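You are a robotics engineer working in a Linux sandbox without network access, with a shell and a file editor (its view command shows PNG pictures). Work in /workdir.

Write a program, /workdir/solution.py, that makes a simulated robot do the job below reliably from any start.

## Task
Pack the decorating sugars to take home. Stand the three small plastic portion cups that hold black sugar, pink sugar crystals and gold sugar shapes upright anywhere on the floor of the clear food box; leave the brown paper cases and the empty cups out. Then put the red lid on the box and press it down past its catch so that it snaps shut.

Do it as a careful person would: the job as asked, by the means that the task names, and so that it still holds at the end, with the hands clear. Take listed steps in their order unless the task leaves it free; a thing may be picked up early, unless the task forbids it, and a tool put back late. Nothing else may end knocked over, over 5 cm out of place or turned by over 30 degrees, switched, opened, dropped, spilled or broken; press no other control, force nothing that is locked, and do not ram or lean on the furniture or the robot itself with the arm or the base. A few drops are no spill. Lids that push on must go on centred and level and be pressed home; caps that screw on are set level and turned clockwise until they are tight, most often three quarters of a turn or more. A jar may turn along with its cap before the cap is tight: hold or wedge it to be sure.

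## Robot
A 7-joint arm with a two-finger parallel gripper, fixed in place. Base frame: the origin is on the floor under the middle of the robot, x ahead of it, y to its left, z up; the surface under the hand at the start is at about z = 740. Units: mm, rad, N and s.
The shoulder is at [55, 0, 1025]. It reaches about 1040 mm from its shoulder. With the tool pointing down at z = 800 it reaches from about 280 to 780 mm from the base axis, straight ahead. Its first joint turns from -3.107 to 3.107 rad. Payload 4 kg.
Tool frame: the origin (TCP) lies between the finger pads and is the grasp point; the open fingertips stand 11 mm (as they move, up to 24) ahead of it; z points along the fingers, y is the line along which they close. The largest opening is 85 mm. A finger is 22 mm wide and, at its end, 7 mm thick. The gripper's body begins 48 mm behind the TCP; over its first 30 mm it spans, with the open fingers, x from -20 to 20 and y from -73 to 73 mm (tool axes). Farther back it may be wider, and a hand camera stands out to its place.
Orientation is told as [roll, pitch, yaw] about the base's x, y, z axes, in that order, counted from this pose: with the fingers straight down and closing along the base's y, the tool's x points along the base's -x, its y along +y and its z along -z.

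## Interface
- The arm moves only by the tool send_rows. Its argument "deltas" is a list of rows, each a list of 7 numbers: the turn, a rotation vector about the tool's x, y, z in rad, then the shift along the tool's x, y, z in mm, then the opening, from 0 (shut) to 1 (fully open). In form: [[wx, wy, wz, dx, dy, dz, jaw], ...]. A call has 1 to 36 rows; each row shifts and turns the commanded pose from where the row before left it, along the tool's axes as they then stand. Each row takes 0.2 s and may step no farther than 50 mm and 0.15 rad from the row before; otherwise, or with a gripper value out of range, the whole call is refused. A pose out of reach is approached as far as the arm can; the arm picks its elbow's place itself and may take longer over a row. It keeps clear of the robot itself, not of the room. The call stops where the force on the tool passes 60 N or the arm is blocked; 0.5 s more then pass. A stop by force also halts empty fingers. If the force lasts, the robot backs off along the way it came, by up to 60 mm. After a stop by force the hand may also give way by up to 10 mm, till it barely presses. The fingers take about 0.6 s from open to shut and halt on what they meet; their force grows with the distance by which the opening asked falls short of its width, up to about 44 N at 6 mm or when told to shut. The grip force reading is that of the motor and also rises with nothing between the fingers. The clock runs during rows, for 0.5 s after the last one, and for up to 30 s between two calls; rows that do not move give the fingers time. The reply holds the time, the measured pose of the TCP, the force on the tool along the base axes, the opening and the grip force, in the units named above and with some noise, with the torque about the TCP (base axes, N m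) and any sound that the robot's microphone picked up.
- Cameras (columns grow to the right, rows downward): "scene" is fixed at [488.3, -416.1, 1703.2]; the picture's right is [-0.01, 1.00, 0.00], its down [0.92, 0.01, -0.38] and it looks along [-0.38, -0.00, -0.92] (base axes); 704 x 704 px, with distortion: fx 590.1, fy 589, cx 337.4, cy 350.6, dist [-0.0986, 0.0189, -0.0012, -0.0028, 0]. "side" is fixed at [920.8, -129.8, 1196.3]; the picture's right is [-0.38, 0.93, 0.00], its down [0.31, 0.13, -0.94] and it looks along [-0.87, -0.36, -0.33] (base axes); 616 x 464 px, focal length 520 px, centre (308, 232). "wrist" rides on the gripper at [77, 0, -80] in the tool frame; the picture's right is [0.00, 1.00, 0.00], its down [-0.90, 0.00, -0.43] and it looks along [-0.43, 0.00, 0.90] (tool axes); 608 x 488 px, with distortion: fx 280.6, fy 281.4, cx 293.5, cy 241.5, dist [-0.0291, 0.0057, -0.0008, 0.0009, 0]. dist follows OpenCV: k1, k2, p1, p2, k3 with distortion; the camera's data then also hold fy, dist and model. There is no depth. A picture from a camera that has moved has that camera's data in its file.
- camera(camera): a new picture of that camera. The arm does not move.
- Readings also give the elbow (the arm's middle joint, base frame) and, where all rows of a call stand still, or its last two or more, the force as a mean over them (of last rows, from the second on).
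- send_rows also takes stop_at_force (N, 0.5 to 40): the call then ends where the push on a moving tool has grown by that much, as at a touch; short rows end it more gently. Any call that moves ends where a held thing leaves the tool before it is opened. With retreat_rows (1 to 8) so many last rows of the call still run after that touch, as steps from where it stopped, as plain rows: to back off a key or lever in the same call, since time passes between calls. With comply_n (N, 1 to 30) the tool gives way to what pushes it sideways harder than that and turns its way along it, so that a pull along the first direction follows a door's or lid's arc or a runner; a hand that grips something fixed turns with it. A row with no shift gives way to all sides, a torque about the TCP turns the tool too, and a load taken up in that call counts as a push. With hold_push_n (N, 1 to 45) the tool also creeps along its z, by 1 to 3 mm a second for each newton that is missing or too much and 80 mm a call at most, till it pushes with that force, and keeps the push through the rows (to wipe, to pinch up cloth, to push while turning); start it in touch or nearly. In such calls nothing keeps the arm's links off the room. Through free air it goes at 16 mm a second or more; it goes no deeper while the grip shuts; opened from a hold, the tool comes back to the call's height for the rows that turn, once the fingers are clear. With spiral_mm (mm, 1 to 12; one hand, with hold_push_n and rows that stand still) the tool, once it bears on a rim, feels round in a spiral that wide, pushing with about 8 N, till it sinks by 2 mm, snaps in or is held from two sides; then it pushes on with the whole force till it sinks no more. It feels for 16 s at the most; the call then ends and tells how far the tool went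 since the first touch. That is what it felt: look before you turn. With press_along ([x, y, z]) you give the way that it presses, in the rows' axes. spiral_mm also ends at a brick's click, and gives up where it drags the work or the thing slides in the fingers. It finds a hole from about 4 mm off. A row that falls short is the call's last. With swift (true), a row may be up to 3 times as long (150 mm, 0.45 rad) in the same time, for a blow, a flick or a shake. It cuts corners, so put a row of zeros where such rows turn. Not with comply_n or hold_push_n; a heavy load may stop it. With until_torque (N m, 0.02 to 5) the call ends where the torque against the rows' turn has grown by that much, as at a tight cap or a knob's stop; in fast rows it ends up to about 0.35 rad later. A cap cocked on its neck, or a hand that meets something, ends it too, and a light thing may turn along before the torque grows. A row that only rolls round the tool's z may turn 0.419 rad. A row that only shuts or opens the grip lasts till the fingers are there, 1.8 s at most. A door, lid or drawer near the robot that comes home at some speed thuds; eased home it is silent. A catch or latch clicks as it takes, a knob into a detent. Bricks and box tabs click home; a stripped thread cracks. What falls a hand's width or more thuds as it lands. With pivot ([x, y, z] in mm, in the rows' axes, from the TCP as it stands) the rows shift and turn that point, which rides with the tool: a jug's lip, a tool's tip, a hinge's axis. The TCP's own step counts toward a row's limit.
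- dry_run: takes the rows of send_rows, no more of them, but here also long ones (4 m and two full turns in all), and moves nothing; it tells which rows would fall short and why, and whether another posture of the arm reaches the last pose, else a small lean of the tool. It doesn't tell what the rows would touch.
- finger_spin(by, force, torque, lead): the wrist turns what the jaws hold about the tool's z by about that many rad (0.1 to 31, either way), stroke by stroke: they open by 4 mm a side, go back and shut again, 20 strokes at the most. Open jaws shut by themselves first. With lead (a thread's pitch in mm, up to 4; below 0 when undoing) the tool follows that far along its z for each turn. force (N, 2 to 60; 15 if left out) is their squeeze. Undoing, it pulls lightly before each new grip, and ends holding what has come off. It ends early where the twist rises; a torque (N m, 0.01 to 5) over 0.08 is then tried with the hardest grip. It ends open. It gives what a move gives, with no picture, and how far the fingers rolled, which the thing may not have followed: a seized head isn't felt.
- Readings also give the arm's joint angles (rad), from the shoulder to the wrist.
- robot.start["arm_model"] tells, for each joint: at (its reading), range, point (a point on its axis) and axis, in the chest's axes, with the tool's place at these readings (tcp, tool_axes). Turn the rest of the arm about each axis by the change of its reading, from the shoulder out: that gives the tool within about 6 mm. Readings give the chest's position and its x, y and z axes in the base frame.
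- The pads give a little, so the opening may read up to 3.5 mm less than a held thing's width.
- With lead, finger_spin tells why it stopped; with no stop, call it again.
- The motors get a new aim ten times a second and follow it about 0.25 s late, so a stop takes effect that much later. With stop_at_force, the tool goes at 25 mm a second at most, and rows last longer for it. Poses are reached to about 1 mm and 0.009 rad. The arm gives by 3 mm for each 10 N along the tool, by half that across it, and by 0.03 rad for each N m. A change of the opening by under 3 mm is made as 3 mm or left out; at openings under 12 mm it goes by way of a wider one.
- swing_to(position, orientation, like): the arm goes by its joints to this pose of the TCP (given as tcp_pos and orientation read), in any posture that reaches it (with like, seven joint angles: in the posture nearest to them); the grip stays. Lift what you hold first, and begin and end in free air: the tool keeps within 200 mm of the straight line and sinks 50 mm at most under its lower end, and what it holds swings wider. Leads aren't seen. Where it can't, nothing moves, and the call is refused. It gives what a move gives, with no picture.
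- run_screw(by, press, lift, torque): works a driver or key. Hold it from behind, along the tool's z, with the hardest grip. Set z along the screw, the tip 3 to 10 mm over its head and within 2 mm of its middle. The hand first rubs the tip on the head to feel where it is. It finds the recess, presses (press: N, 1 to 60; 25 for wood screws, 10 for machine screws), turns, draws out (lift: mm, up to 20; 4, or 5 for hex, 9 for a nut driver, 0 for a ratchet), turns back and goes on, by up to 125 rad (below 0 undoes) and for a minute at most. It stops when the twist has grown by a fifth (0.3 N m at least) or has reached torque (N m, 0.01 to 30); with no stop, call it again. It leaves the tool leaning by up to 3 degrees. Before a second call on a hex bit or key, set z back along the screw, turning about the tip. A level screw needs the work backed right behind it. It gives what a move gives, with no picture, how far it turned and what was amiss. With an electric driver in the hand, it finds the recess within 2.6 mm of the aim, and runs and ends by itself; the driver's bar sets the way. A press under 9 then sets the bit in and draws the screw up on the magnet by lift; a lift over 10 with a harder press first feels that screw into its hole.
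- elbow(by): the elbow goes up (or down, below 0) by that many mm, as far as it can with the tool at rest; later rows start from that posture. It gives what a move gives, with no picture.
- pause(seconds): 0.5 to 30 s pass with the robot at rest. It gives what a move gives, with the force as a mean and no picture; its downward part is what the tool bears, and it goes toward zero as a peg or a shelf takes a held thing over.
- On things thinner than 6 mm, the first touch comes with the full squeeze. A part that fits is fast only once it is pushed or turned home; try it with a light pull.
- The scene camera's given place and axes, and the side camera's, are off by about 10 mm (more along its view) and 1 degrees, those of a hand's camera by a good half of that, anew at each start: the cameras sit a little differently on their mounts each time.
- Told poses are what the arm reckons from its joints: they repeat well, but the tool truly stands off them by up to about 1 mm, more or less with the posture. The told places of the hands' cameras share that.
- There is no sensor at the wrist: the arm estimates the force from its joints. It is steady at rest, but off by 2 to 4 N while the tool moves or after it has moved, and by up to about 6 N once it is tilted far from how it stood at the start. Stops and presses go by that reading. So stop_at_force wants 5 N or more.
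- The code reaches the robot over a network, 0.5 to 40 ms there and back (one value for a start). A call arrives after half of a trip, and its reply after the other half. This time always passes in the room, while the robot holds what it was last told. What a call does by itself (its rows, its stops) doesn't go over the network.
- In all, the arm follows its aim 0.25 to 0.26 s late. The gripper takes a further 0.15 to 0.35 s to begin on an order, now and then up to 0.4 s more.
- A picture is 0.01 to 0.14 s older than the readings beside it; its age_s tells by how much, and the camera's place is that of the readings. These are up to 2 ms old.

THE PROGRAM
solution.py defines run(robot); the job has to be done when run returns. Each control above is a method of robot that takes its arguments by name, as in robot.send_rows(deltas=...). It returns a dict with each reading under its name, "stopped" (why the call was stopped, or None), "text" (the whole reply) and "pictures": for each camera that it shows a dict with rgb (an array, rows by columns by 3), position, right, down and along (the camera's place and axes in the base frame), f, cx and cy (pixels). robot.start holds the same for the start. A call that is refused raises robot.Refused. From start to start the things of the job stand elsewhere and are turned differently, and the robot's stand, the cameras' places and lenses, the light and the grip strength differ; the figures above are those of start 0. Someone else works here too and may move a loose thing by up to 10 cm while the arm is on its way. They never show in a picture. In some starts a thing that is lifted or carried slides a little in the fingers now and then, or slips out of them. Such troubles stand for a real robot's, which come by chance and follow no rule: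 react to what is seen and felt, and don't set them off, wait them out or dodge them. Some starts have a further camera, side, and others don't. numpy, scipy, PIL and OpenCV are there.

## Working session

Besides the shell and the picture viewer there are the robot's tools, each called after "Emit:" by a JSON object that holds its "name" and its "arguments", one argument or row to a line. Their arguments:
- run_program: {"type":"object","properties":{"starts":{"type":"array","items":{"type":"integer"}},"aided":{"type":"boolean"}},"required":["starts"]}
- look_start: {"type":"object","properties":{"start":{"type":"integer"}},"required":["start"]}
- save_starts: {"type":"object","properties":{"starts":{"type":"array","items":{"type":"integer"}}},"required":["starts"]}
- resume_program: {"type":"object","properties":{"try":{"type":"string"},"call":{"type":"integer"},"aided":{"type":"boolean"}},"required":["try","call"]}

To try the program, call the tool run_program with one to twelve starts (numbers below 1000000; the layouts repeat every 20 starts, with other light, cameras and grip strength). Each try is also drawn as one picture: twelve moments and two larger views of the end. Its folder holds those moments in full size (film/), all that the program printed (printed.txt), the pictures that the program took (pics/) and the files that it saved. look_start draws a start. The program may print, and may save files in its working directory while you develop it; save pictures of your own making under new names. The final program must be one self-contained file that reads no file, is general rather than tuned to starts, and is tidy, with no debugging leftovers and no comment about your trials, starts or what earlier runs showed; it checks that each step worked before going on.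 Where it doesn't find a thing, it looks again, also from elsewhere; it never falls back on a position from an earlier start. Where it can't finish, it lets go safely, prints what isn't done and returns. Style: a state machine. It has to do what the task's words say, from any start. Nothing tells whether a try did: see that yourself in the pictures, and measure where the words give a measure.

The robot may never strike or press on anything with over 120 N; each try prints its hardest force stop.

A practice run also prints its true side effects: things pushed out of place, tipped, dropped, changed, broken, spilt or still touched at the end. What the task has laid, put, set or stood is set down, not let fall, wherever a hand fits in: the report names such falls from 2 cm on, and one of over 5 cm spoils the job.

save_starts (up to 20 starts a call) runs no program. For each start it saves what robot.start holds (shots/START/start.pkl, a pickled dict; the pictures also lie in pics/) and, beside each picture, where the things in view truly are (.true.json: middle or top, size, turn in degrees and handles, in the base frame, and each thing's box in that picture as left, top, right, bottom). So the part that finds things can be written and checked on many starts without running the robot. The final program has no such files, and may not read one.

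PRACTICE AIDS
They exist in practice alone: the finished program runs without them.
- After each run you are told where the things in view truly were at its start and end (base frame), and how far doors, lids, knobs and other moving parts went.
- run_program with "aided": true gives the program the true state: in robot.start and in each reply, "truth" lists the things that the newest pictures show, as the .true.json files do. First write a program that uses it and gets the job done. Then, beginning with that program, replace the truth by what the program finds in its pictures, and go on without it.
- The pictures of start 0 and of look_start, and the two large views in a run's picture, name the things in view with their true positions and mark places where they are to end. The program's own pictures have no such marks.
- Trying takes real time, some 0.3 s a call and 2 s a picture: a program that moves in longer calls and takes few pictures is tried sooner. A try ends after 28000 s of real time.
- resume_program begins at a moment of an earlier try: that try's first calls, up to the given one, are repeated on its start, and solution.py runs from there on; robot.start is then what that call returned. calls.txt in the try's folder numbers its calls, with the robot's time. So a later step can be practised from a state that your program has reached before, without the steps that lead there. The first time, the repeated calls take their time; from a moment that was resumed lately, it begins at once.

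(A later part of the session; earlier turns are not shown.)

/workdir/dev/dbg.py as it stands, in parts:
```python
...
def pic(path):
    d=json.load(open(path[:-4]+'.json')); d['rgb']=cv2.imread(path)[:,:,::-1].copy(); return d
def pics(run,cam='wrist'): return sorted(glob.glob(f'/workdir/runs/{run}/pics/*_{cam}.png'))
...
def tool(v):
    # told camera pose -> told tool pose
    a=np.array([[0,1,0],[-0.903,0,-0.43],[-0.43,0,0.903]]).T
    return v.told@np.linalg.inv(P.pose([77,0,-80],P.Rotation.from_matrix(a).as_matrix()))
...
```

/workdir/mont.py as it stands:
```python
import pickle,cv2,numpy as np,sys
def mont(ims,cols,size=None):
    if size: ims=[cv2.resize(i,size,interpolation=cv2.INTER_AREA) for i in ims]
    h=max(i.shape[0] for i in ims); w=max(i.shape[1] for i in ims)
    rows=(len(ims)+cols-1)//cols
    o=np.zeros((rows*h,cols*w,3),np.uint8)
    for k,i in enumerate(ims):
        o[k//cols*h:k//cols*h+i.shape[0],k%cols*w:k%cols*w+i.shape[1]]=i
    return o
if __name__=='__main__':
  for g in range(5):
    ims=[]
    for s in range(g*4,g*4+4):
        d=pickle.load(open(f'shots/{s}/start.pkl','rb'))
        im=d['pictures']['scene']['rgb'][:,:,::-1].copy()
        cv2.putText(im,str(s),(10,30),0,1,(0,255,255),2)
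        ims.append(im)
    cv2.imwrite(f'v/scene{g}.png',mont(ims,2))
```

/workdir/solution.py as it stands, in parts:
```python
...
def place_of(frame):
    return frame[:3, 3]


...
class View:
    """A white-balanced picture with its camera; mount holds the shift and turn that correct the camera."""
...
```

View /workdir/runs/045_start2008/film.png

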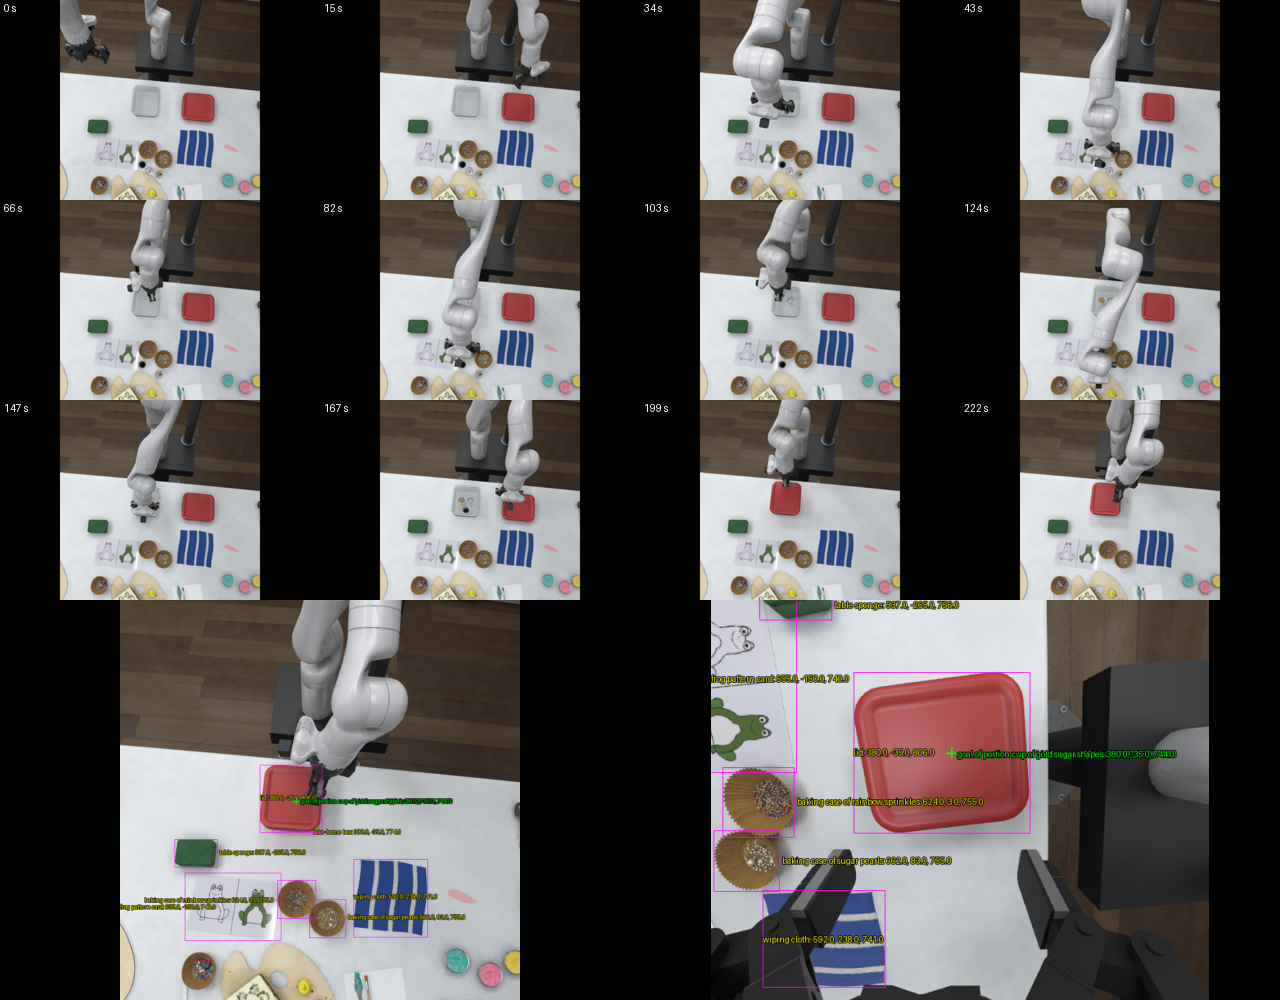

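Emit:
{"name": "run_program", "arguments": {
  "starts": [2010,2011,2012,2013,2014,2015,2016,2017,2018,2019]
}}

```text
start 2010: the program ran to its end; ended at 206 s after 167 calls; force stops 0; side effects: none; picture: runs/046_start2010/film.png
truly, at the start (base frame, mm): portion cup of black sugar middle [697.0, -67.0, 755.0], turned 90.0 degrees; box top [411.0, -14.0, 744.0], turned 96.0 degrees; portion cup of pink sugar crystals middle [725.0, -27.0, 755.0], turned 90.0 degrees; portion cup of gold sugar shapes middle [741.0, 43.0, 755.0], turned -7.0 degrees; take-home box middle [411.0, -14.0, 774.0], turned 96.0 degrees; baking case of rainbow sprinkles middle [624.0, -47.0, 755.0], turned 90.0 degrees; frog pattern card middle [655.0, -200.0, 740.0], its own corners [[725.0, -308.0, 740.0], [726.0, -92.0, 740.0], [586.0, -92.0, 740.0], [585.0, -308.0, 740.0]], 100% lying open; table sponge middle [537.0, -315.0, 756.0]; baking case of sugar pearls middle [662.0, 33.0, 755.0], turned 90.0 degrees; baking case of mixed sprinkles middle [812.0, -251.0, 755.0], turned 90.0 degrees; yellow icing dollop middle [822.0, -6.0, 749.0]; painted cake middle [868.0, -115.0, 760.0]; wiping cloth middle [592.0, 188.0, 741.0], its own corners [[676.0, 98.0, 742.0], [681.0, 267.0, 742.0], [513.0, 274.0, 741.0], [508.0, 105.0, 741.0]], 100% lying open; lid middle [380.0, 190.0, 758.0], turned 90.0 degrees; used wooden palette middle [858.0, -63.0, 742.0], turned 90.0 degrees
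truly, at the end (base frame, mm): portion cup of black sugar middle [387.0, -1.0, 759.0], turned 86.0 degrees; box top [412.0, -7.0, 744.0], turned 96.0 degrees; portion cup of pink sugar crystals middle [437.0, 5.0, 759.0], turned 51.0 degrees; portion cup of gold sugar shapes middle [416.0, -45.0, 759.0], turned -94.0 degrees; take-home box middle [412.0, -7.0, 774.0], turned 96.0 degrees; lid middle [412.0, -7.0, 806.0], turned 96.0 degrees; baking case of rainbow sprinkles middle [624.0, -47.0, 755.0], turned 90.0 degrees; baking case of sugar pearls middle [662.0, 33.0, 755.0], turned 90.0 degrees; wiping cloth middle [592.0, 188.0, 741.0], its own corners [[676.0, 98.0, 742.0], [681.0, 267.0, 742.0], [513.0, 274.0, 741.0], [508.0, 105.0, 741.0]], 100% lying open; table sponge middle [537.0, -315.0, 756.0]; frog pattern card middle [655.0, -200.0, 740.0], its own corners [[725.0, -308.0, 740.0], [726.0, -92.0, 740.0], [586.0, -92.0, 740.0], [585.0, -308.0, 740.0]], 100% lying open
   0.0 s  calibrate
  20.0 s  find_box
  35.0 s  find_cups
  42.1 s  pick_cup
  59.7 s  carry_cup
  63.6 s  stand_cup
  74.0 s  find_box
  75.7 s  find_cups
  78.6 s  pick_cup
  99.7 s  carry_cup
 103.9 s  stand_cup
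 115.1 s  find_box
 116.8 s  find_cups
 119.9 s  pick_cup
 137.8 s  carry_cup
 142.9 s  stand_cup
 153.6 s  find_box
 156.9 s  pinch_lid
 172.5 s  carry_lid
 176.5 s  seat_lid
 187.6 s  press_lid
 204.4 s  check_lid
Done: the three cups are in the box and its lid has snapped shut.

start 2011: the program ran to its end; ended at 210 s after 168 calls; force stops 0; side effects: none; picture: runs/046_start2011/film.png
truly, at the start (base frame, mm): portion cup of black sugar middle [797.0, -67.0, 755.0], turned 90.0 degrees; box top [538.0, -4.0, 744.0], turned -21.0 degrees; portion cup of pink sugar crystals middle [825.0, -28.0, 755.0], turned 90.0 degrees; portion cup of gold sugar shapes middle [823.0, 164.0, 755.0], turned 179.0 degrees; take-home box middle [538.0, -4.0, 774.0], turned -21.0 degrees; lid middle [480.0, 190.0, 758.0], turned 90.0 degrees; teaspoon middle [480.0, 535.0, 747.0], turned -180.0 degrees; teaspoon middle [462.0, 571.0, 747.0], turned 178.0 degrees; teaspoon middle [484.0, 607.0, 747.0], turned 176.0 degrees
truly, at the end (base frame, mm): portion cup of black sugar middle [530.0, 25.0, 759.0], turned 135.0 degrees; box top [530.0, -1.0, 744.0], turned -21.0 degrees; portion cup of pink sugar crystals middle [511.0, -23.0, 759.0], turned 173.0 degrees; portion cup of gold sugar shapes middle [565.0, -14.0, 759.0], turned 146.0 degrees; take-home box middle [530.0, -1.0, 774.0], turned -21.0 degrees; lid middle [530.0, -1.0, 806.0], turned 159.0 degrees; baking case of rainbow sprinkles middle [724.0, -47.0, 755.0], turned 90.0 degrees; baking case of sugar pearls middle [762.0, 33.0, 755.0], turned 90.0 degrees; table sponge middle [637.0, -315.0, 756.0]; frog pattern card middle [755.0, -200.0, 740.0], its own corners [[825.0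, -308.0, 740.0], [826.0, -92.0, 740.0], [686.0, -92.0, 740.0], [685.0, -308.0, 740.0]], 100% lying open; wiping cloth middle [692.0, 187.0, 741.0], its own corners [[776.0, 98.0, 742.0], [781.0, 267.0, 742.0], [613.0, 274.0, 741.0], [608.0, 105.0, 741.0]], 100% lying open
   0.0 s  calibrate
  18.4 s  find_box
  33.2 s  find_cups
  40.4 s  pick_cup
  53.1 s  carry_cup
  56.8 s  stand_cup
  67.6 s  find_box
  70.5 s  find_cups
  73.5 s  pick_cup
  91.7 s  carry_cup
  96.1 s  stand_cup
 106.8 s  find_box
 109.7 s  find_cups
 117.2 s  pick_cup
 133.6 s  carry_cup
 137.7 s  stand_cup
 148.7 s  find_box
 150.5 s  pinch_lid
 168.8 s  carry_lid
 173.1 s  seat_lid
 184.4 s  press_lid
 208.1 s  check_lid
Done: the three cups are in the box and its lid has snapped shut.

start 2012: the program ran to its end; ended at 202 s after 164 calls; force stops 0; side effects: none; picture: runs/046_start2012/film.png
truly, at the start (base frame, mm): portion cup of black sugar middle [148.0, -644.0, 755.0], turned -149.0 degrees; box top [112.0, -484.0, 744.0], turned 140.0 degrees; portion cup of pink sugar crystals middle [387.0, -709.0, 755.0], turned 45.0 degrees; portion cup of gold sugar shapes middle [344.0, -540.0, 755.0], turned 122.0 degrees; take-home box middle [112.0, -484.0, 774.0], turned 140.0 degrees; lid middle [297.0, -311.0, 758.0], turned 45.0 degrees; wiping cloth middle [445.0, -463.0, 741.0], its own corners [[441.0, -585.0, 742.0], [564.0, -470.0, 742.0], [450.0, -346.0, 741.0], [327.0, -461.0, 741.0]], 100% lying open; baking case of sugar pearls middle [385.0, -622.0, 755.0], turned 45.0 degrees; baking case of rainbow sprinkles middle [302.0, -651.0, 755.0], turned 45.0 degrees
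truly, at the end (base frame, mm): portion cup of black sugar middle [114.0, -455.0, 759.0], turned 179.0 degrees; box top [107.0, -479.0, 744.0], turned 141.0 degrees; portion cup of pink sugar crystals middle [83.0, -494.0, 759.0], turned -19.0 degrees; portion cup of gold sugar shapes middle [138.0, -503.0, 759.0], turned -167.0 degrees; take-home box middle [107.0, -479.0, 774.0], turned 141.0 degrees; lid middle [107.0, -479.0, 806.0], turned -39.0 degrees; baking case of rainbow sprinkles middle [302.0, -651.0, 755.0], turned 45.0 degrees; baking case of sugar pearls middle [385.0, -622.0, 755.0], turned 45.0 degrees; wiping cloth middle [445.0, -463.0, 741.0], its own corners [[441.0, -585.0, 742.0], [564.0, -470.0, 742.0], [450.0, -346.0, 741.0], [327.0, -461.0, 741.0]], 100% lying open; table sponge middle [51.0, -779.0, 756.0]; frog pattern card middle [216.0, -782.0, 740.0], its own corners [[188.0, -907.0, 740.0], [342.0, -755.0, 740.0], [243.0, -656.0, 740.0], [90.0, -808.0, 740.0]], 100% lying open
   0.0 s  calibrate
  17.4 s  find_box
  32.4 s  find_cups
  38.9 s  pick_cup
  50.9 s  carry_cup
  53.8 s  stand_cup
  64.2 s  find_box
  66.4 s  find_cups
  73.5 s  pick_cup
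  85.4 s  carry_cup
  90.2 s  stand_cup
 101.1 s  find_box
 103.5 s  find_cups
 110.4 s  pick_cup
 127.8 s  carry_cup
 131.7 s  stand_cup
 142.4 s  find_box
 144.7 s  pinch_lid
 160.1 s  carry_lid
 165.0 s  seat_lid
 176.4 s  press_lid
 200.1 s  check_lid
Done: the three cups are in the box and its lid has snapped shut.

start 2013: the program ran to its end; ended at 206 s after 160 calls; force stops 0; side effects: none; picture: runs/046_start2013/film.png
truly, at the start (base frame, mm): portion cup of black sugar middle [697.0, -67.0, 755.0], turned 90.0 degrees; box top [403.0, -54.0, 744.0], turned 149.0 degrees; portion cup of pink sugar crystals middle [725.0, -27.0, 755.0], turned 90.0 degrees; portion cup of gold sugar shapes middle [707.0, 163.0, 755.0], turned 103.0 degrees; take-home box middle [403.0, -54.0, 774.0], turned 149.0 degrees; lid middle [380.0, 190.0, 758.0], turned 90.0 degrees; wiping cloth middle [592.0, 188.0, 741.0], its own corners [[676.0, 98.0, 742.0], [681.0, 267.0, 742.0], [513.0, 274.0, 741.0], [508.0, 105.0, 741.0]], 100% lying open; baking case of sugar pearls middle [662.0, 33.0, 755.0], turned 90.0 degrees; baking case of rainbow sprinkles middle [624.0, -47.0, 755.0], turned 90.0 degrees
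truly, at the end (base frame, mm): portion cup of black sugar middle [378.0, -69.0, 759.0], turned 139.0 degrees; box top [400.0, -52.0, 744.0], turned 148.0 degrees; portion cup of pink sugar crystals middle [404.0, -26.0, 759.0], turned 85.0 degrees; portion cup of gold sugar shapes middle [432.0, -72.0, 759.0], turned 57.0 degrees; take-home box middle [400.0, -52.0, 774.0], turned 148.0 degrees; lid middle [400.0, -52.0, 806.0], turned 148.0 degrees; baking case of rainbow sprinkles middle [624.0, -47.0, 755.0], turned 90.0 degrees; table sponge middle [537.0, -315.0, 756.0]; frog pattern card middle [655.0, -200.0, 740.0], its own corners [[725.0, -308.0, 740.0], [726.0, -92.0, 740.0], [586.0, -92.0, 740.0], [585.0, -308.0, 740.0]], 100% lying open; baking case of sugar pearls middle [662.0, 33.0, 755.0], turned 90.0 degrees; wiping cloth middle [592.0, 188.0, 741.0], its own corners [[676.0, 98.0, 742.0], [681.0, 267.0, 742.0], [513.0, 274.0, 741.0], [508.0, 105.0, 741.0]], 100% lying open
   0.0 s  calibrate
  17.1 s  find_box
  34.9 s  find_cups
  42.1 s  pick_cup
  58.7 s  carry_cup
  62.8 s  stand_cup
  73.6 s  find_box
  76.1 s  find_cups
  79.1 s  pick_cup
  95.7 s  carry_cup
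 100.0 s  stand_cup
 111.0 s  find_box
 113.9 s  find_cups
 122.2 s  pick_cup
 134.4 s  carry_cup
 139.3 s  stand_cup
 149.9 s  find_box
 151.8 s  pinch_lid
 168.2 s  carry_lid
 172.7 s  seat_lid
 184.2 s  press_lid
 203.9 s  check_lid
Done: the three cups are in the box and its lid has snapped shut.

start 2014: the program ran to its end; ended at 209 s after 156 calls; force stops 0; side effects: none; picture: runs/046_start2014/film.png
truly, at the start (base frame, mm): portion cup of black sugar middle [647.0, -67.0, 755.0], turned 90.0 degrees; box top [278.0, -167.0, 744.0], turned -90.0 degrees; portion cup of pink sugar crystals middle [675.0, -27.0, 755.0], turned 90.0 degrees; portion cup of gold sugar shapes middle [684.0, 17.0, 755.0], turned 90.0 degrees; take-home box middle [278.0, -167.0, 774.0], turned -90.0 degrees; baking case of rainbow sprinkles middle [574.0, -47.0, 755.0], turned 90.0 degrees; baking case of sugar pearls middle [612.0, 33.0, 755.0], turned 90.0 degrees; frog pattern card middle [605.0, -200.0, 740.0], its own corners [[675.0, -308.0, 740.0], [676.0, -92.0, 740.0], [536.0, -92.0, 740.0], [535.0, -308.0, 740.0]], 100% lying open; table sponge middle [487.0, -315.0, 756.0]; lid middle [330.0, 190.0, 758.0], turned 90.0 degrees; wiping cloth middle [542.0, 188.0, 741.0], its own corners [[626.0, 98.0, 742.0], [631.0, 267.0, 742.0], [463.0, 274.0, 741.0], [458.0, 105.0, 741.0]], 100% lying open
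truly, at the end (base frame, mm): portion cup of black sugar middle [277.0, -208.0, 759.0], turned -14.0 degrees; portion cup of pink sugar crystals middle [303.0, -155.0, 759.0], turned -3.0 degrees; portion cup of gold sugar shapes middle [255.0, -163.0, 759.0], turned 72.0 degrees; take-home box middle [278.0, -165.0, 774.0], turned -91.0 degrees; lid middle [278.0, -165.0, 806.0], turned 89.0 degrees; table sponge middle [487.0, -315.0, 756.0]; baking case of rainbow sprinkles middle [574.0, -47.0, 755.0], turned 90.0 degrees; frog pattern card middle [605.0, -200.0, 740.0], its own corners [[675.0, -308.0, 740.0], [676.0, -92.0, 740.0], [536.0, -92.0, 740.0], [535.0, -308.0, 740.0]], 100% lying open
   0.0 s  calibrate
  19.5 s  find_box
  36.3 s  find_cups
  44.4 s  pick_cup
  59.2 s  carry_cup
  64.5 s  stand_cup
  75.1 s  find_box
  76.8 s  find_cups
  81.0 s  pick_cup
  97.5 s  carry_cup
 103.8 s  stand_cup
 114.5 s  find_box
 116.3 s  find_cups
 120.5 s  pick_cup
 136.8 s  carry_cup
 142.4 s  stand_cup
 153.4 s  find_box
 155.9 s  pinch_lid
 172.3 s  carry_lid
 178.3 s  seat_lid
 189.6 s  press_lid
 207.6 s  check_lid
Done: the three cups are in the box and its lid has snapped shut.

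start 2015: the program ran to its end; ended at 222 s after 182 calls; force stops 0; side effects: none; picture: runs/046_start2015/film.png
truly, at the start (base frame, mm): portion cup of black sugar middle [317.0, 697.0, 755.0], turned 180.0 degrees; box top [391.0, 392.0, 744.0], turned -15.0 degrees; portion cup of pink sugar crystals middle [278.0, 725.0, 755.0], turned 180.0 degrees; portion cup of gold sugar shapes middle [195.0, 783.0, 755.0], turned -92.0 degrees; take-home box middle [391.0, 392.0, 774.0], turned -15.0 degrees; lid middle [60.0, 380.0, 758.0], turned 180.0 degrees; wiping cloth middle [63.0, 592.0, 741.0], its own corners [[152.0, 676.0, 742.0], [-16.0, 681.0, 742.0], [-24.0, 513.0, 741.0], [145.0, 508.0, 741.0]], 100% lying open; teaspoon middle [-285.0, 380.0, 747.0], turned -90.0 degrees; pan of teal food paint middle [-100.0, 734.0, 747.0], turned 168.0 degrees; teaspoon middle [-321.0, 362.0, 747.0], turned -92.0 degrees; baking case of sugar pearls middle [218.0, 662.0, 755.0], turned 180.0 degrees; pan of pink food paint middle [-182.0, 760.0, 747.0], turned -172.0 degrees; pan of yellow food paint middle [-247.0, 728.0, 747.0], turned -155.0 degrees
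truly, at the end (base frame, mm): portion cup of black sugar middle [384.0, 420.0, 759.0], turned 145.0 degrees; box top [385.0, 392.0, 744.0], turned -15.0 degrees; portion cup of pink sugar crystals middle [371.0, 372.0, 759.0], turned 180.0 degrees; portion cup of gold sugar shapes middle [425.0, 381.0, 759.0], turned 165.0 degrees; take-home box middle [385.0, 392.0, 774.0], turned -15.0 degrees; lid middle [385.0, 392.0, 806.0], turned 165.0 degrees; table sponge middle [565.0, 537.0, 756.0]; baking case of rainbow sprinkles middle [297.0, 623.0, 755.0], turned 180.0 degrees; frog pattern card middle [450.0, 655.0, 740.0], its own corners [[559.0, 725.0, 740.0], [343.0, 725.0, 740.0], [342.0, 585.0, 740.0], [558.0, 585.0, 740.0]], 100% lying open; baking case of sugar pearls middle [218.0, 662.0, 755.0], turned 180.0 degrees; wiping cloth middle [63.0, 592.0, 741.0], its own corners [[152.0, 676.0, 742.0], [-16.0, 681.0, 742.0], [-24.0, 513.0, 741.0], [145.0, 508.0, 741.0]], 100% lying open
   0.0 s  calibrate
  18.9 s  find_box
  28.1 s  find_cups
  35.2 s  pick_cup
  48.4 s  carry_cup
  52.4 s  stand_cup
  55.9 s  find_box
  58.2 s  carry_cup
  61.0 s  stand_cup
  71.6 s  find_box
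  73.5 s  find_cups
  76.8 s  pick_cup
  92.5 s  carry_cup
  97.5 s  stand_cup
 108.0 s  find_box
 110.0 s  find_cups
 113.9 s  pick_cup
 136.9 s  carry_cup
 142.7 s  stand_cup
 146.2 s  find_box
 148.8 s  carry_cup
 151.7 s  stand_cup
 162.0 s  find_box
 164.9 s  pinch_lid
 180.6 s  carry_lid
 186.0 s  seat_lid
 197.5 s  press_lid
 219.8 s  check_lid
Done: the three cups are in the box and its lid has snapped shut.

start 2016: the program ran to its end; ended at 220 s after 165 calls; force stops 0; side effects: none; picture: runs/046_start2016/film.png
truly, at the start (base frame, mm): portion cup of black sugar middle [626.0, 185.0, 755.0], turned 89.0 degrees; box top [449.0, 69.0, 744.0], turned -137.0 degrees; portion cup of pink sugar crystals middle [709.0, 387.0, 755.0], turned 135.0 degrees; portion cup of gold sugar shapes middle [684.0, 425.0, 755.0], turned 135.0 degrees; take-home box middle [449.0, 69.0, 774.0], turned -137.0 degrees; lid middle [311.0, 297.0, 758.0], turned 135.0 degrees
truly, at the end (base frame, mm): portion cup of black sugar middle [424.0, 77.0, 759.0], turned 39.0 degrees; portion cup of pink sugar crystals middle [459.0, 41.0, 759.0], turned 117.0 degrees; portion cup of gold sugar shapes middle [477.0, 92.0, 759.0], turned 144.0 degrees; take-home box middle [448.0, 65.0, 774.0], turned -137.0 degrees; lid middle [448.0, 65.0, 806.0], turned 43.0 degrees; baking case of rainbow sprinkles middle [651.0, 302.0, 755.0], turned 135.0 degrees; wiping cloth middle [463.0, 445.0, 741.0], its own corners [[585.0, 441.0, 742.0], [470.0, 564.0, 742.0], [346.0, 450.0, 741.0], [461.0, 327.0, 741.0]], 100% lying open; baking case of sugar pearls middle [622.0, 385.0, 755.0], turned 135.0 degrees; table sponge middle [779.0, 51.0, 756.0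]; frog pattern card middle [782.0, 216.0, 740.0], its own corners [[907.0, 188.0, 740.0], [755.0, 342.0, 740.0], [656.0, 243.0, 740.0], [808.0, 90.0, 740.0]], 100% lying open
   0.0 s  calibrate
  28.1 s  find_box
  46.6 s  find_cups
  53.5 s  pick_cup
  70.7 s  carry_cup
  74.1 s  stand_cup
  84.8 s  find_box
  87.1 s  find_cups
  95.2 s  pick_cup
 110.1 s  carry_cup
 115.6 s  stand_cup
 126.4 s  find_box
 129.1 s  find_cups
 132.9 s  pick_cup
 151.4 s  carry_cup
 156.6 s  stand_cup
 167.2 s  find_box
 169.3 s  pinch_lid
 184.8 s  carry_lid
 190.1 s  seat_lid
 201.5 s  press_lid
 218.4 s  check_lid
Done: the three cups are in the box and its lid has snapped shut.

start 2017: the program ran to its end; ended at 203 s after 165 calls; force stops 0; side effects: none; picture: runs/046_start2017/film.png
truly, at the start (base frame, mm): portion cup of black sugar middle [573.0, 78.0, 755.0], turned 103.0 degrees; box top [430.0, -191.0, 744.0], turned -116.0 degrees; portion cup of pink sugar crystals middle [775.0, 23.0, 755.0], turned 90.0 degrees; portion cup of gold sugar shapes middle [814.0, 103.0, 755.0], turned -59.0 degrees; take-home box middle [430.0, -191.0, 774.0], turned -116.0 degrees; lid middle [430.0, 240.0, 758.0], turned 90.0 degrees; wiping cloth middle [642.0, 238.0, 741.0], its own corners [[726.0, 148.0, 742.0], [731.0, 317.0, 742.0], [563.0, 324.0, 741.0], [558.0, 155.0, 741.0]], 100% lying open; baking case of rainbow sprinkles middle [674.0, 3.0, 755.0], turned 90.0 degrees; baking case of sugar pearls middle [712.0, 83.0, 755.0], turned 90.0 degrees
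truly, at the end (base frame, mm): portion cup of black sugar middle [454.0, -199.0, 759.0], turned 70.0 degrees; box top [425.0, -196.0, 744.0], turned -116.0 degrees; portion cup of pink sugar crystals middle [405.0, -176.0, 759.0], turned 62.0 degrees; portion cup of gold sugar shapes middle [408.0, -231.0, 759.0], turned 178.0 degrees; take-home box middle [425.0, -196.0, 774.0], turned -116.0 degrees; lid middle [425.0, -196.0, 806.0], turned 64.0 degrees; table sponge middle [587.0, -265.0, 756.0]; frog pattern card middle [705.0, -150.0, 740.0], its own corners [[775.0, -258.0, 740.0], [776.0, -42.0, 740.0], [636.0, -42.0, 740.0], [635.0, -258.0, 740.0]], 100% lying open; baking case of rainbow sprinkles middle [674.0, 3.0, 755.0], turned 90.0 degrees
   0.0 s  calibrate
  16.8 s  find_box
  26.2 s  find_cups
  33.5 s  pick_cup
  47.3 s  carry_cup
  51.3 s  stand_cup
  61.8 s  find_box
  63.5 s  find_cups
  71.2 s  pick_cup
  87.6 s  carry_cup
  92.9 s  stand_cup
 103.6 s  find_box
 105.1 s  find_cups
 109.3 s  pick_cup
 126.8 s  carry_cup
 133.4 s  stand_cup
 143.7 s  find_box
 147.2 s  pinch_lid
 166.3 s  carry_lid
 170.7 s  seat_lid
 182.1 s  press_lid
 201.4 s  check_lid
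Done: the three cups are in the box and its lid has snapped shut.

start 2018: the program ran to its end; ended at 213 s after 163 calls; force stops 0; side effects: none; picture: runs/046_start2018/film.png
truly, at the start (base frame, mm): portion cup of black sugar middle [697.0, -17.0, 755.0], turned 90.0 degrees; box top [310.0, -34.0, 744.0], turned 172.0 degrees; portion cup of pink sugar crystals middle [725.0, 22.0, 755.0], turned 90.0 degrees; portion cup of gold sugar shapes middle [757.0, 104.0, 755.0], turned 68.0 degrees; take-home box middle [310.0, -34.0, 774.0], turned 172.0 degrees; table sponge middle [537.0, -265.0, 756.0]; frog pattern card middle [655.0, -150.0, 740.0], its own corners [[725.0, -258.0, 740.0], [726.0, -42.0, 740.0], [586.0, -42.0, 740.0], [585.0, -258.0, 740.0]], 100% lying open
truly, at the end (base frame, mm): portion cup of black sugar middle [314.0, -62.0, 759.0], turned -2.0 degrees; portion cup of pink sugar crystals middle [321.0, -12.0, 759.0], turned 110.0 degrees; portion cup of gold sugar shapes middle [360.0, -42.0, 759.0], turned 52.0 degrees; take-home box middle [318.0, -36.0, 774.0], turned 172.0 degrees; lid middle [318.0, -36.0, 806.0], turned 172.0 degrees; table sponge middle [537.0, -265.0, 756.0]; baking case of rainbow sprinkles middle [624.0, 3.0, 755.0], turned 90.0 degrees; frog pattern card middle [655.0, -150.0, 740.0], its own corners [[725.0, -258.0, 740.0], [726.0, -42.0, 740.0], [586.0, -42.0, 740.0], [585.0, -258.0, 740.0]], 100% lying open; baking case of sugar pearls middle [662.0, 83.0, 755.0], turned 90.0 degrees
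   0.0 s  calibrate
  18.8 s  find_box
  37.1 s  find_cups
  44.7 s  pick_cup
  62.1 s  carry_cup
  67.0 s  stand_cup
  77.7 s  find_box
  80.8 s  find_cups
  84.2 s  pick_cup
 105.7 s  carry_cup
 111.0 s  stand_cup
 121.9 s  find_box
 125.1 s  find_cups
 128.9 s  pick_cup
 145.3 s  carry_cup
 150.4 s  stand_cup
 161.3 s  find_box
 163.0 s  pinch_lid
 179.2 s  carry_lid
 183.9 s  seat_lid
 195.2 s  press_lid
 211.5 s  check_lid
Done: the three cups are in the box and its lid has snapped shut.

start 2019: the program ran to its end; ended at 205 s after 167 calls; force stops 0; side effects: none; picture: runs/046_start2019/film.png
truly, at the start (base frame, mm): portion cup of black sugar middle [621.0, -110.0, 755.0], turned 4.0 degrees; box top [483.0, 94.0, 744.0], turned 171.0 degrees; portion cup of pink sugar crystals middle [825.0, 73.0, 755.0], turned 90.0 degrees; portion cup of gold sugar shapes middle [848.0, 143.0, 755.0], turned -78.0 degrees; take-home box middle [483.0, 94.0, 774.0], turned 171.0 degrees; lid middle [480.0, 290.0, 758.0], turned 90.0 degrees; baking case of rainbow sprinkles middle [724.0, 53.0, 755.0], turned 90.0 degrees; table sponge middle [637.0, -215.0, 756.0]; baking case of sugar pearls middle [762.0, 133.0, 755.0], turned 90.0 degrees; frog pattern card middle [755.0, -100.0, 740.0], its own corners [[825.0, -208.0, 740.0], [826.0, 8.0, 740.0], [686.0, 8.0, 740.0], [685.0, -208.0, 740.0]], 100% lying open; wiping cloth middle [692.0, 288.0, 741.0], its own corners [[776.0, 198.0, 742.0], [781.0, 367.0, 742.0], [613.0, 374.0, 741.0], [608.0, 205.0, 741.0]], 100% lying open
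truly, at the end (base frame, mm): portion cup of black sugar middle [495.0, 59.0, 759.0], turned 82.0 degrees; box top [501.0, 33.0, 744.0], turned 172.0 degrees; portion cup of pink sugar crystals middle [489.0, 11.0, 759.0], turned 176.0 degrees; portion cup of gold sugar shapes middle [539.0, 27.0, 759.0], turned -96.0 degrees; take-home box middle [501.0, 33.0, 774.0], turned 172.0 degrees; lid middle [501.0, 33.0, 806.0], turned 172.0 degrees; table sponge middle [637.0, -215.0, 756.0]; baking case of rainbow sprinkles middle [724.0, 53.0, 755.0], turned 90.0 degrees; frog pattern card middle [755.0, -100.0, 740.0], its own corners [[825.0, -208.0, 740.0], [826.0, 8.0, 740.0], [686.0, 8.0, 740.0], [685.0, -208.0, 740.0]], 100% lying open; baking case of sugar pearls middle [762.0, 133.0, 755.0], turned 90.0 degrees; wiping cloth middle [692.0, 288.0, 741.0], its own corners [[776.0, 198.0, 742.0], [781.0, 367.0, 742.0], [613.0, 374.0, 741.0], [608.0, 205.0, 741.0]], 100% lying open
   0.0 s  calibrate
  17.3 s  find_box
  26.4 s  find_cups
  33.2 s  pick_cup
  45.9 s  carry_cup
  50.6 s  stand_cup
  51.5 s  find_box
  61.7 s  carry_cup
  64.1 s  stand_cup
  74.3 s  find_box
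  77.2 s  find_cups
  84.5 s  pick_cup
  96.3 s  carry_cup
 101.2 s  stand_cup
 111.7 s  find_box
 114.8 s  find_cups
 118.2 s  pick_cup
 136.4 s  carry_cup
 140.5 s  stand_cup
 150.9 s  find_box
 152.6 s  pinch_lid
 169.0 s  carry_lid
 173.6 s  seat_lid
 185.0 s  press_lid
 203.0 s  check_lid
Done: the three cups are in the box and its lid has snapped shut.
```

```bash
cd /workdir && cmp solution.py runs/046_start2019/solution.py && cmp solution.py runs/045_start2000/solution.py && echo same; grep -c stopped runs/04[56]_*/printed.txt | grep -v ":0"; cat > a.py <<'E'
import sys; sys.path.insert(0,'dev')
from dbg import *
fs=pics('046_start2019')
zs=[]
for k,f in enumerate(fs[:16]):
    t=tool(P.View(pic(f),np.zeros(6))); print(k,f[-13:],P.place_of(t))
cv2.imwrite('v/a.png',cv2.resize(np.hstack([cv2.imread(fs[k]) for k in (6,11,12)]),None,fx=.7,fy=.7))
E
python3 a.py
```

```text
same
runs/045_start2008/printed.txt:1
0 000_wrist.png [ 472.57   30.08 1024.87]
1 005_wrist.png [ 414.13  263.51 1052.47]
2 007_wrist.png [ 429.07  249.8  1053.69]
3 009_wrist.png [544.68 258.35 892.29]
4 012_wrist.png [399.82 291.46 892.6 ]
5 014_wrist.png [400.36 292.76 892.79]
6 019_wrist.png [ 417.23   86.18 1053.01]
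7 021_wrist.png [424.69  81.03 922.6 ]
8 025_wrist.png [ 552.73  -93.12 1052.59]
9 028_wrist.png [567.87 -99.16 857.57]
10 030_wrist.png [ 620.1  -109.43  822.5 ]
11 043_wrist.png [ 619.98 -108.19  869.95]
12 047_wrist.png [475.54 119.64 869.32]
13 049_wrist.png [481.49  92.57 979.73]
14 053_wrist.png [ 496.71  121.43 1105.59]
15 055_wrist.png [504.93  38.69 980.12]
```

View /workdir/v/a.png

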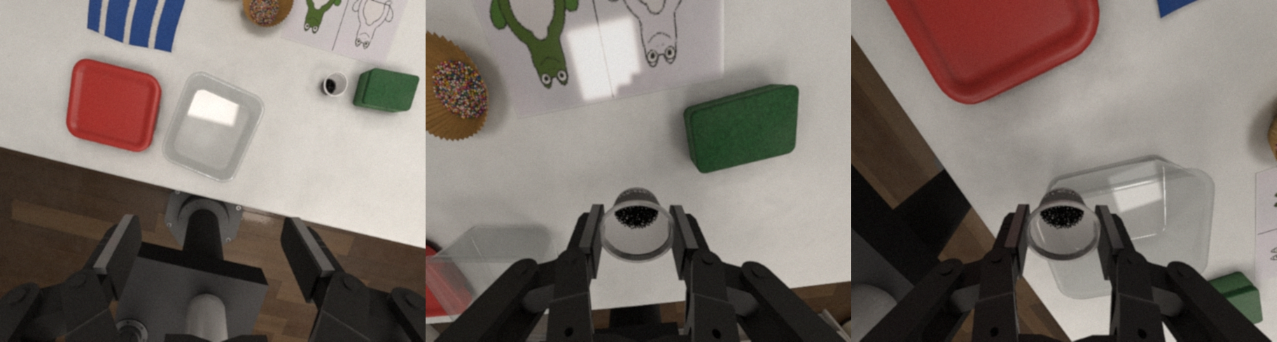

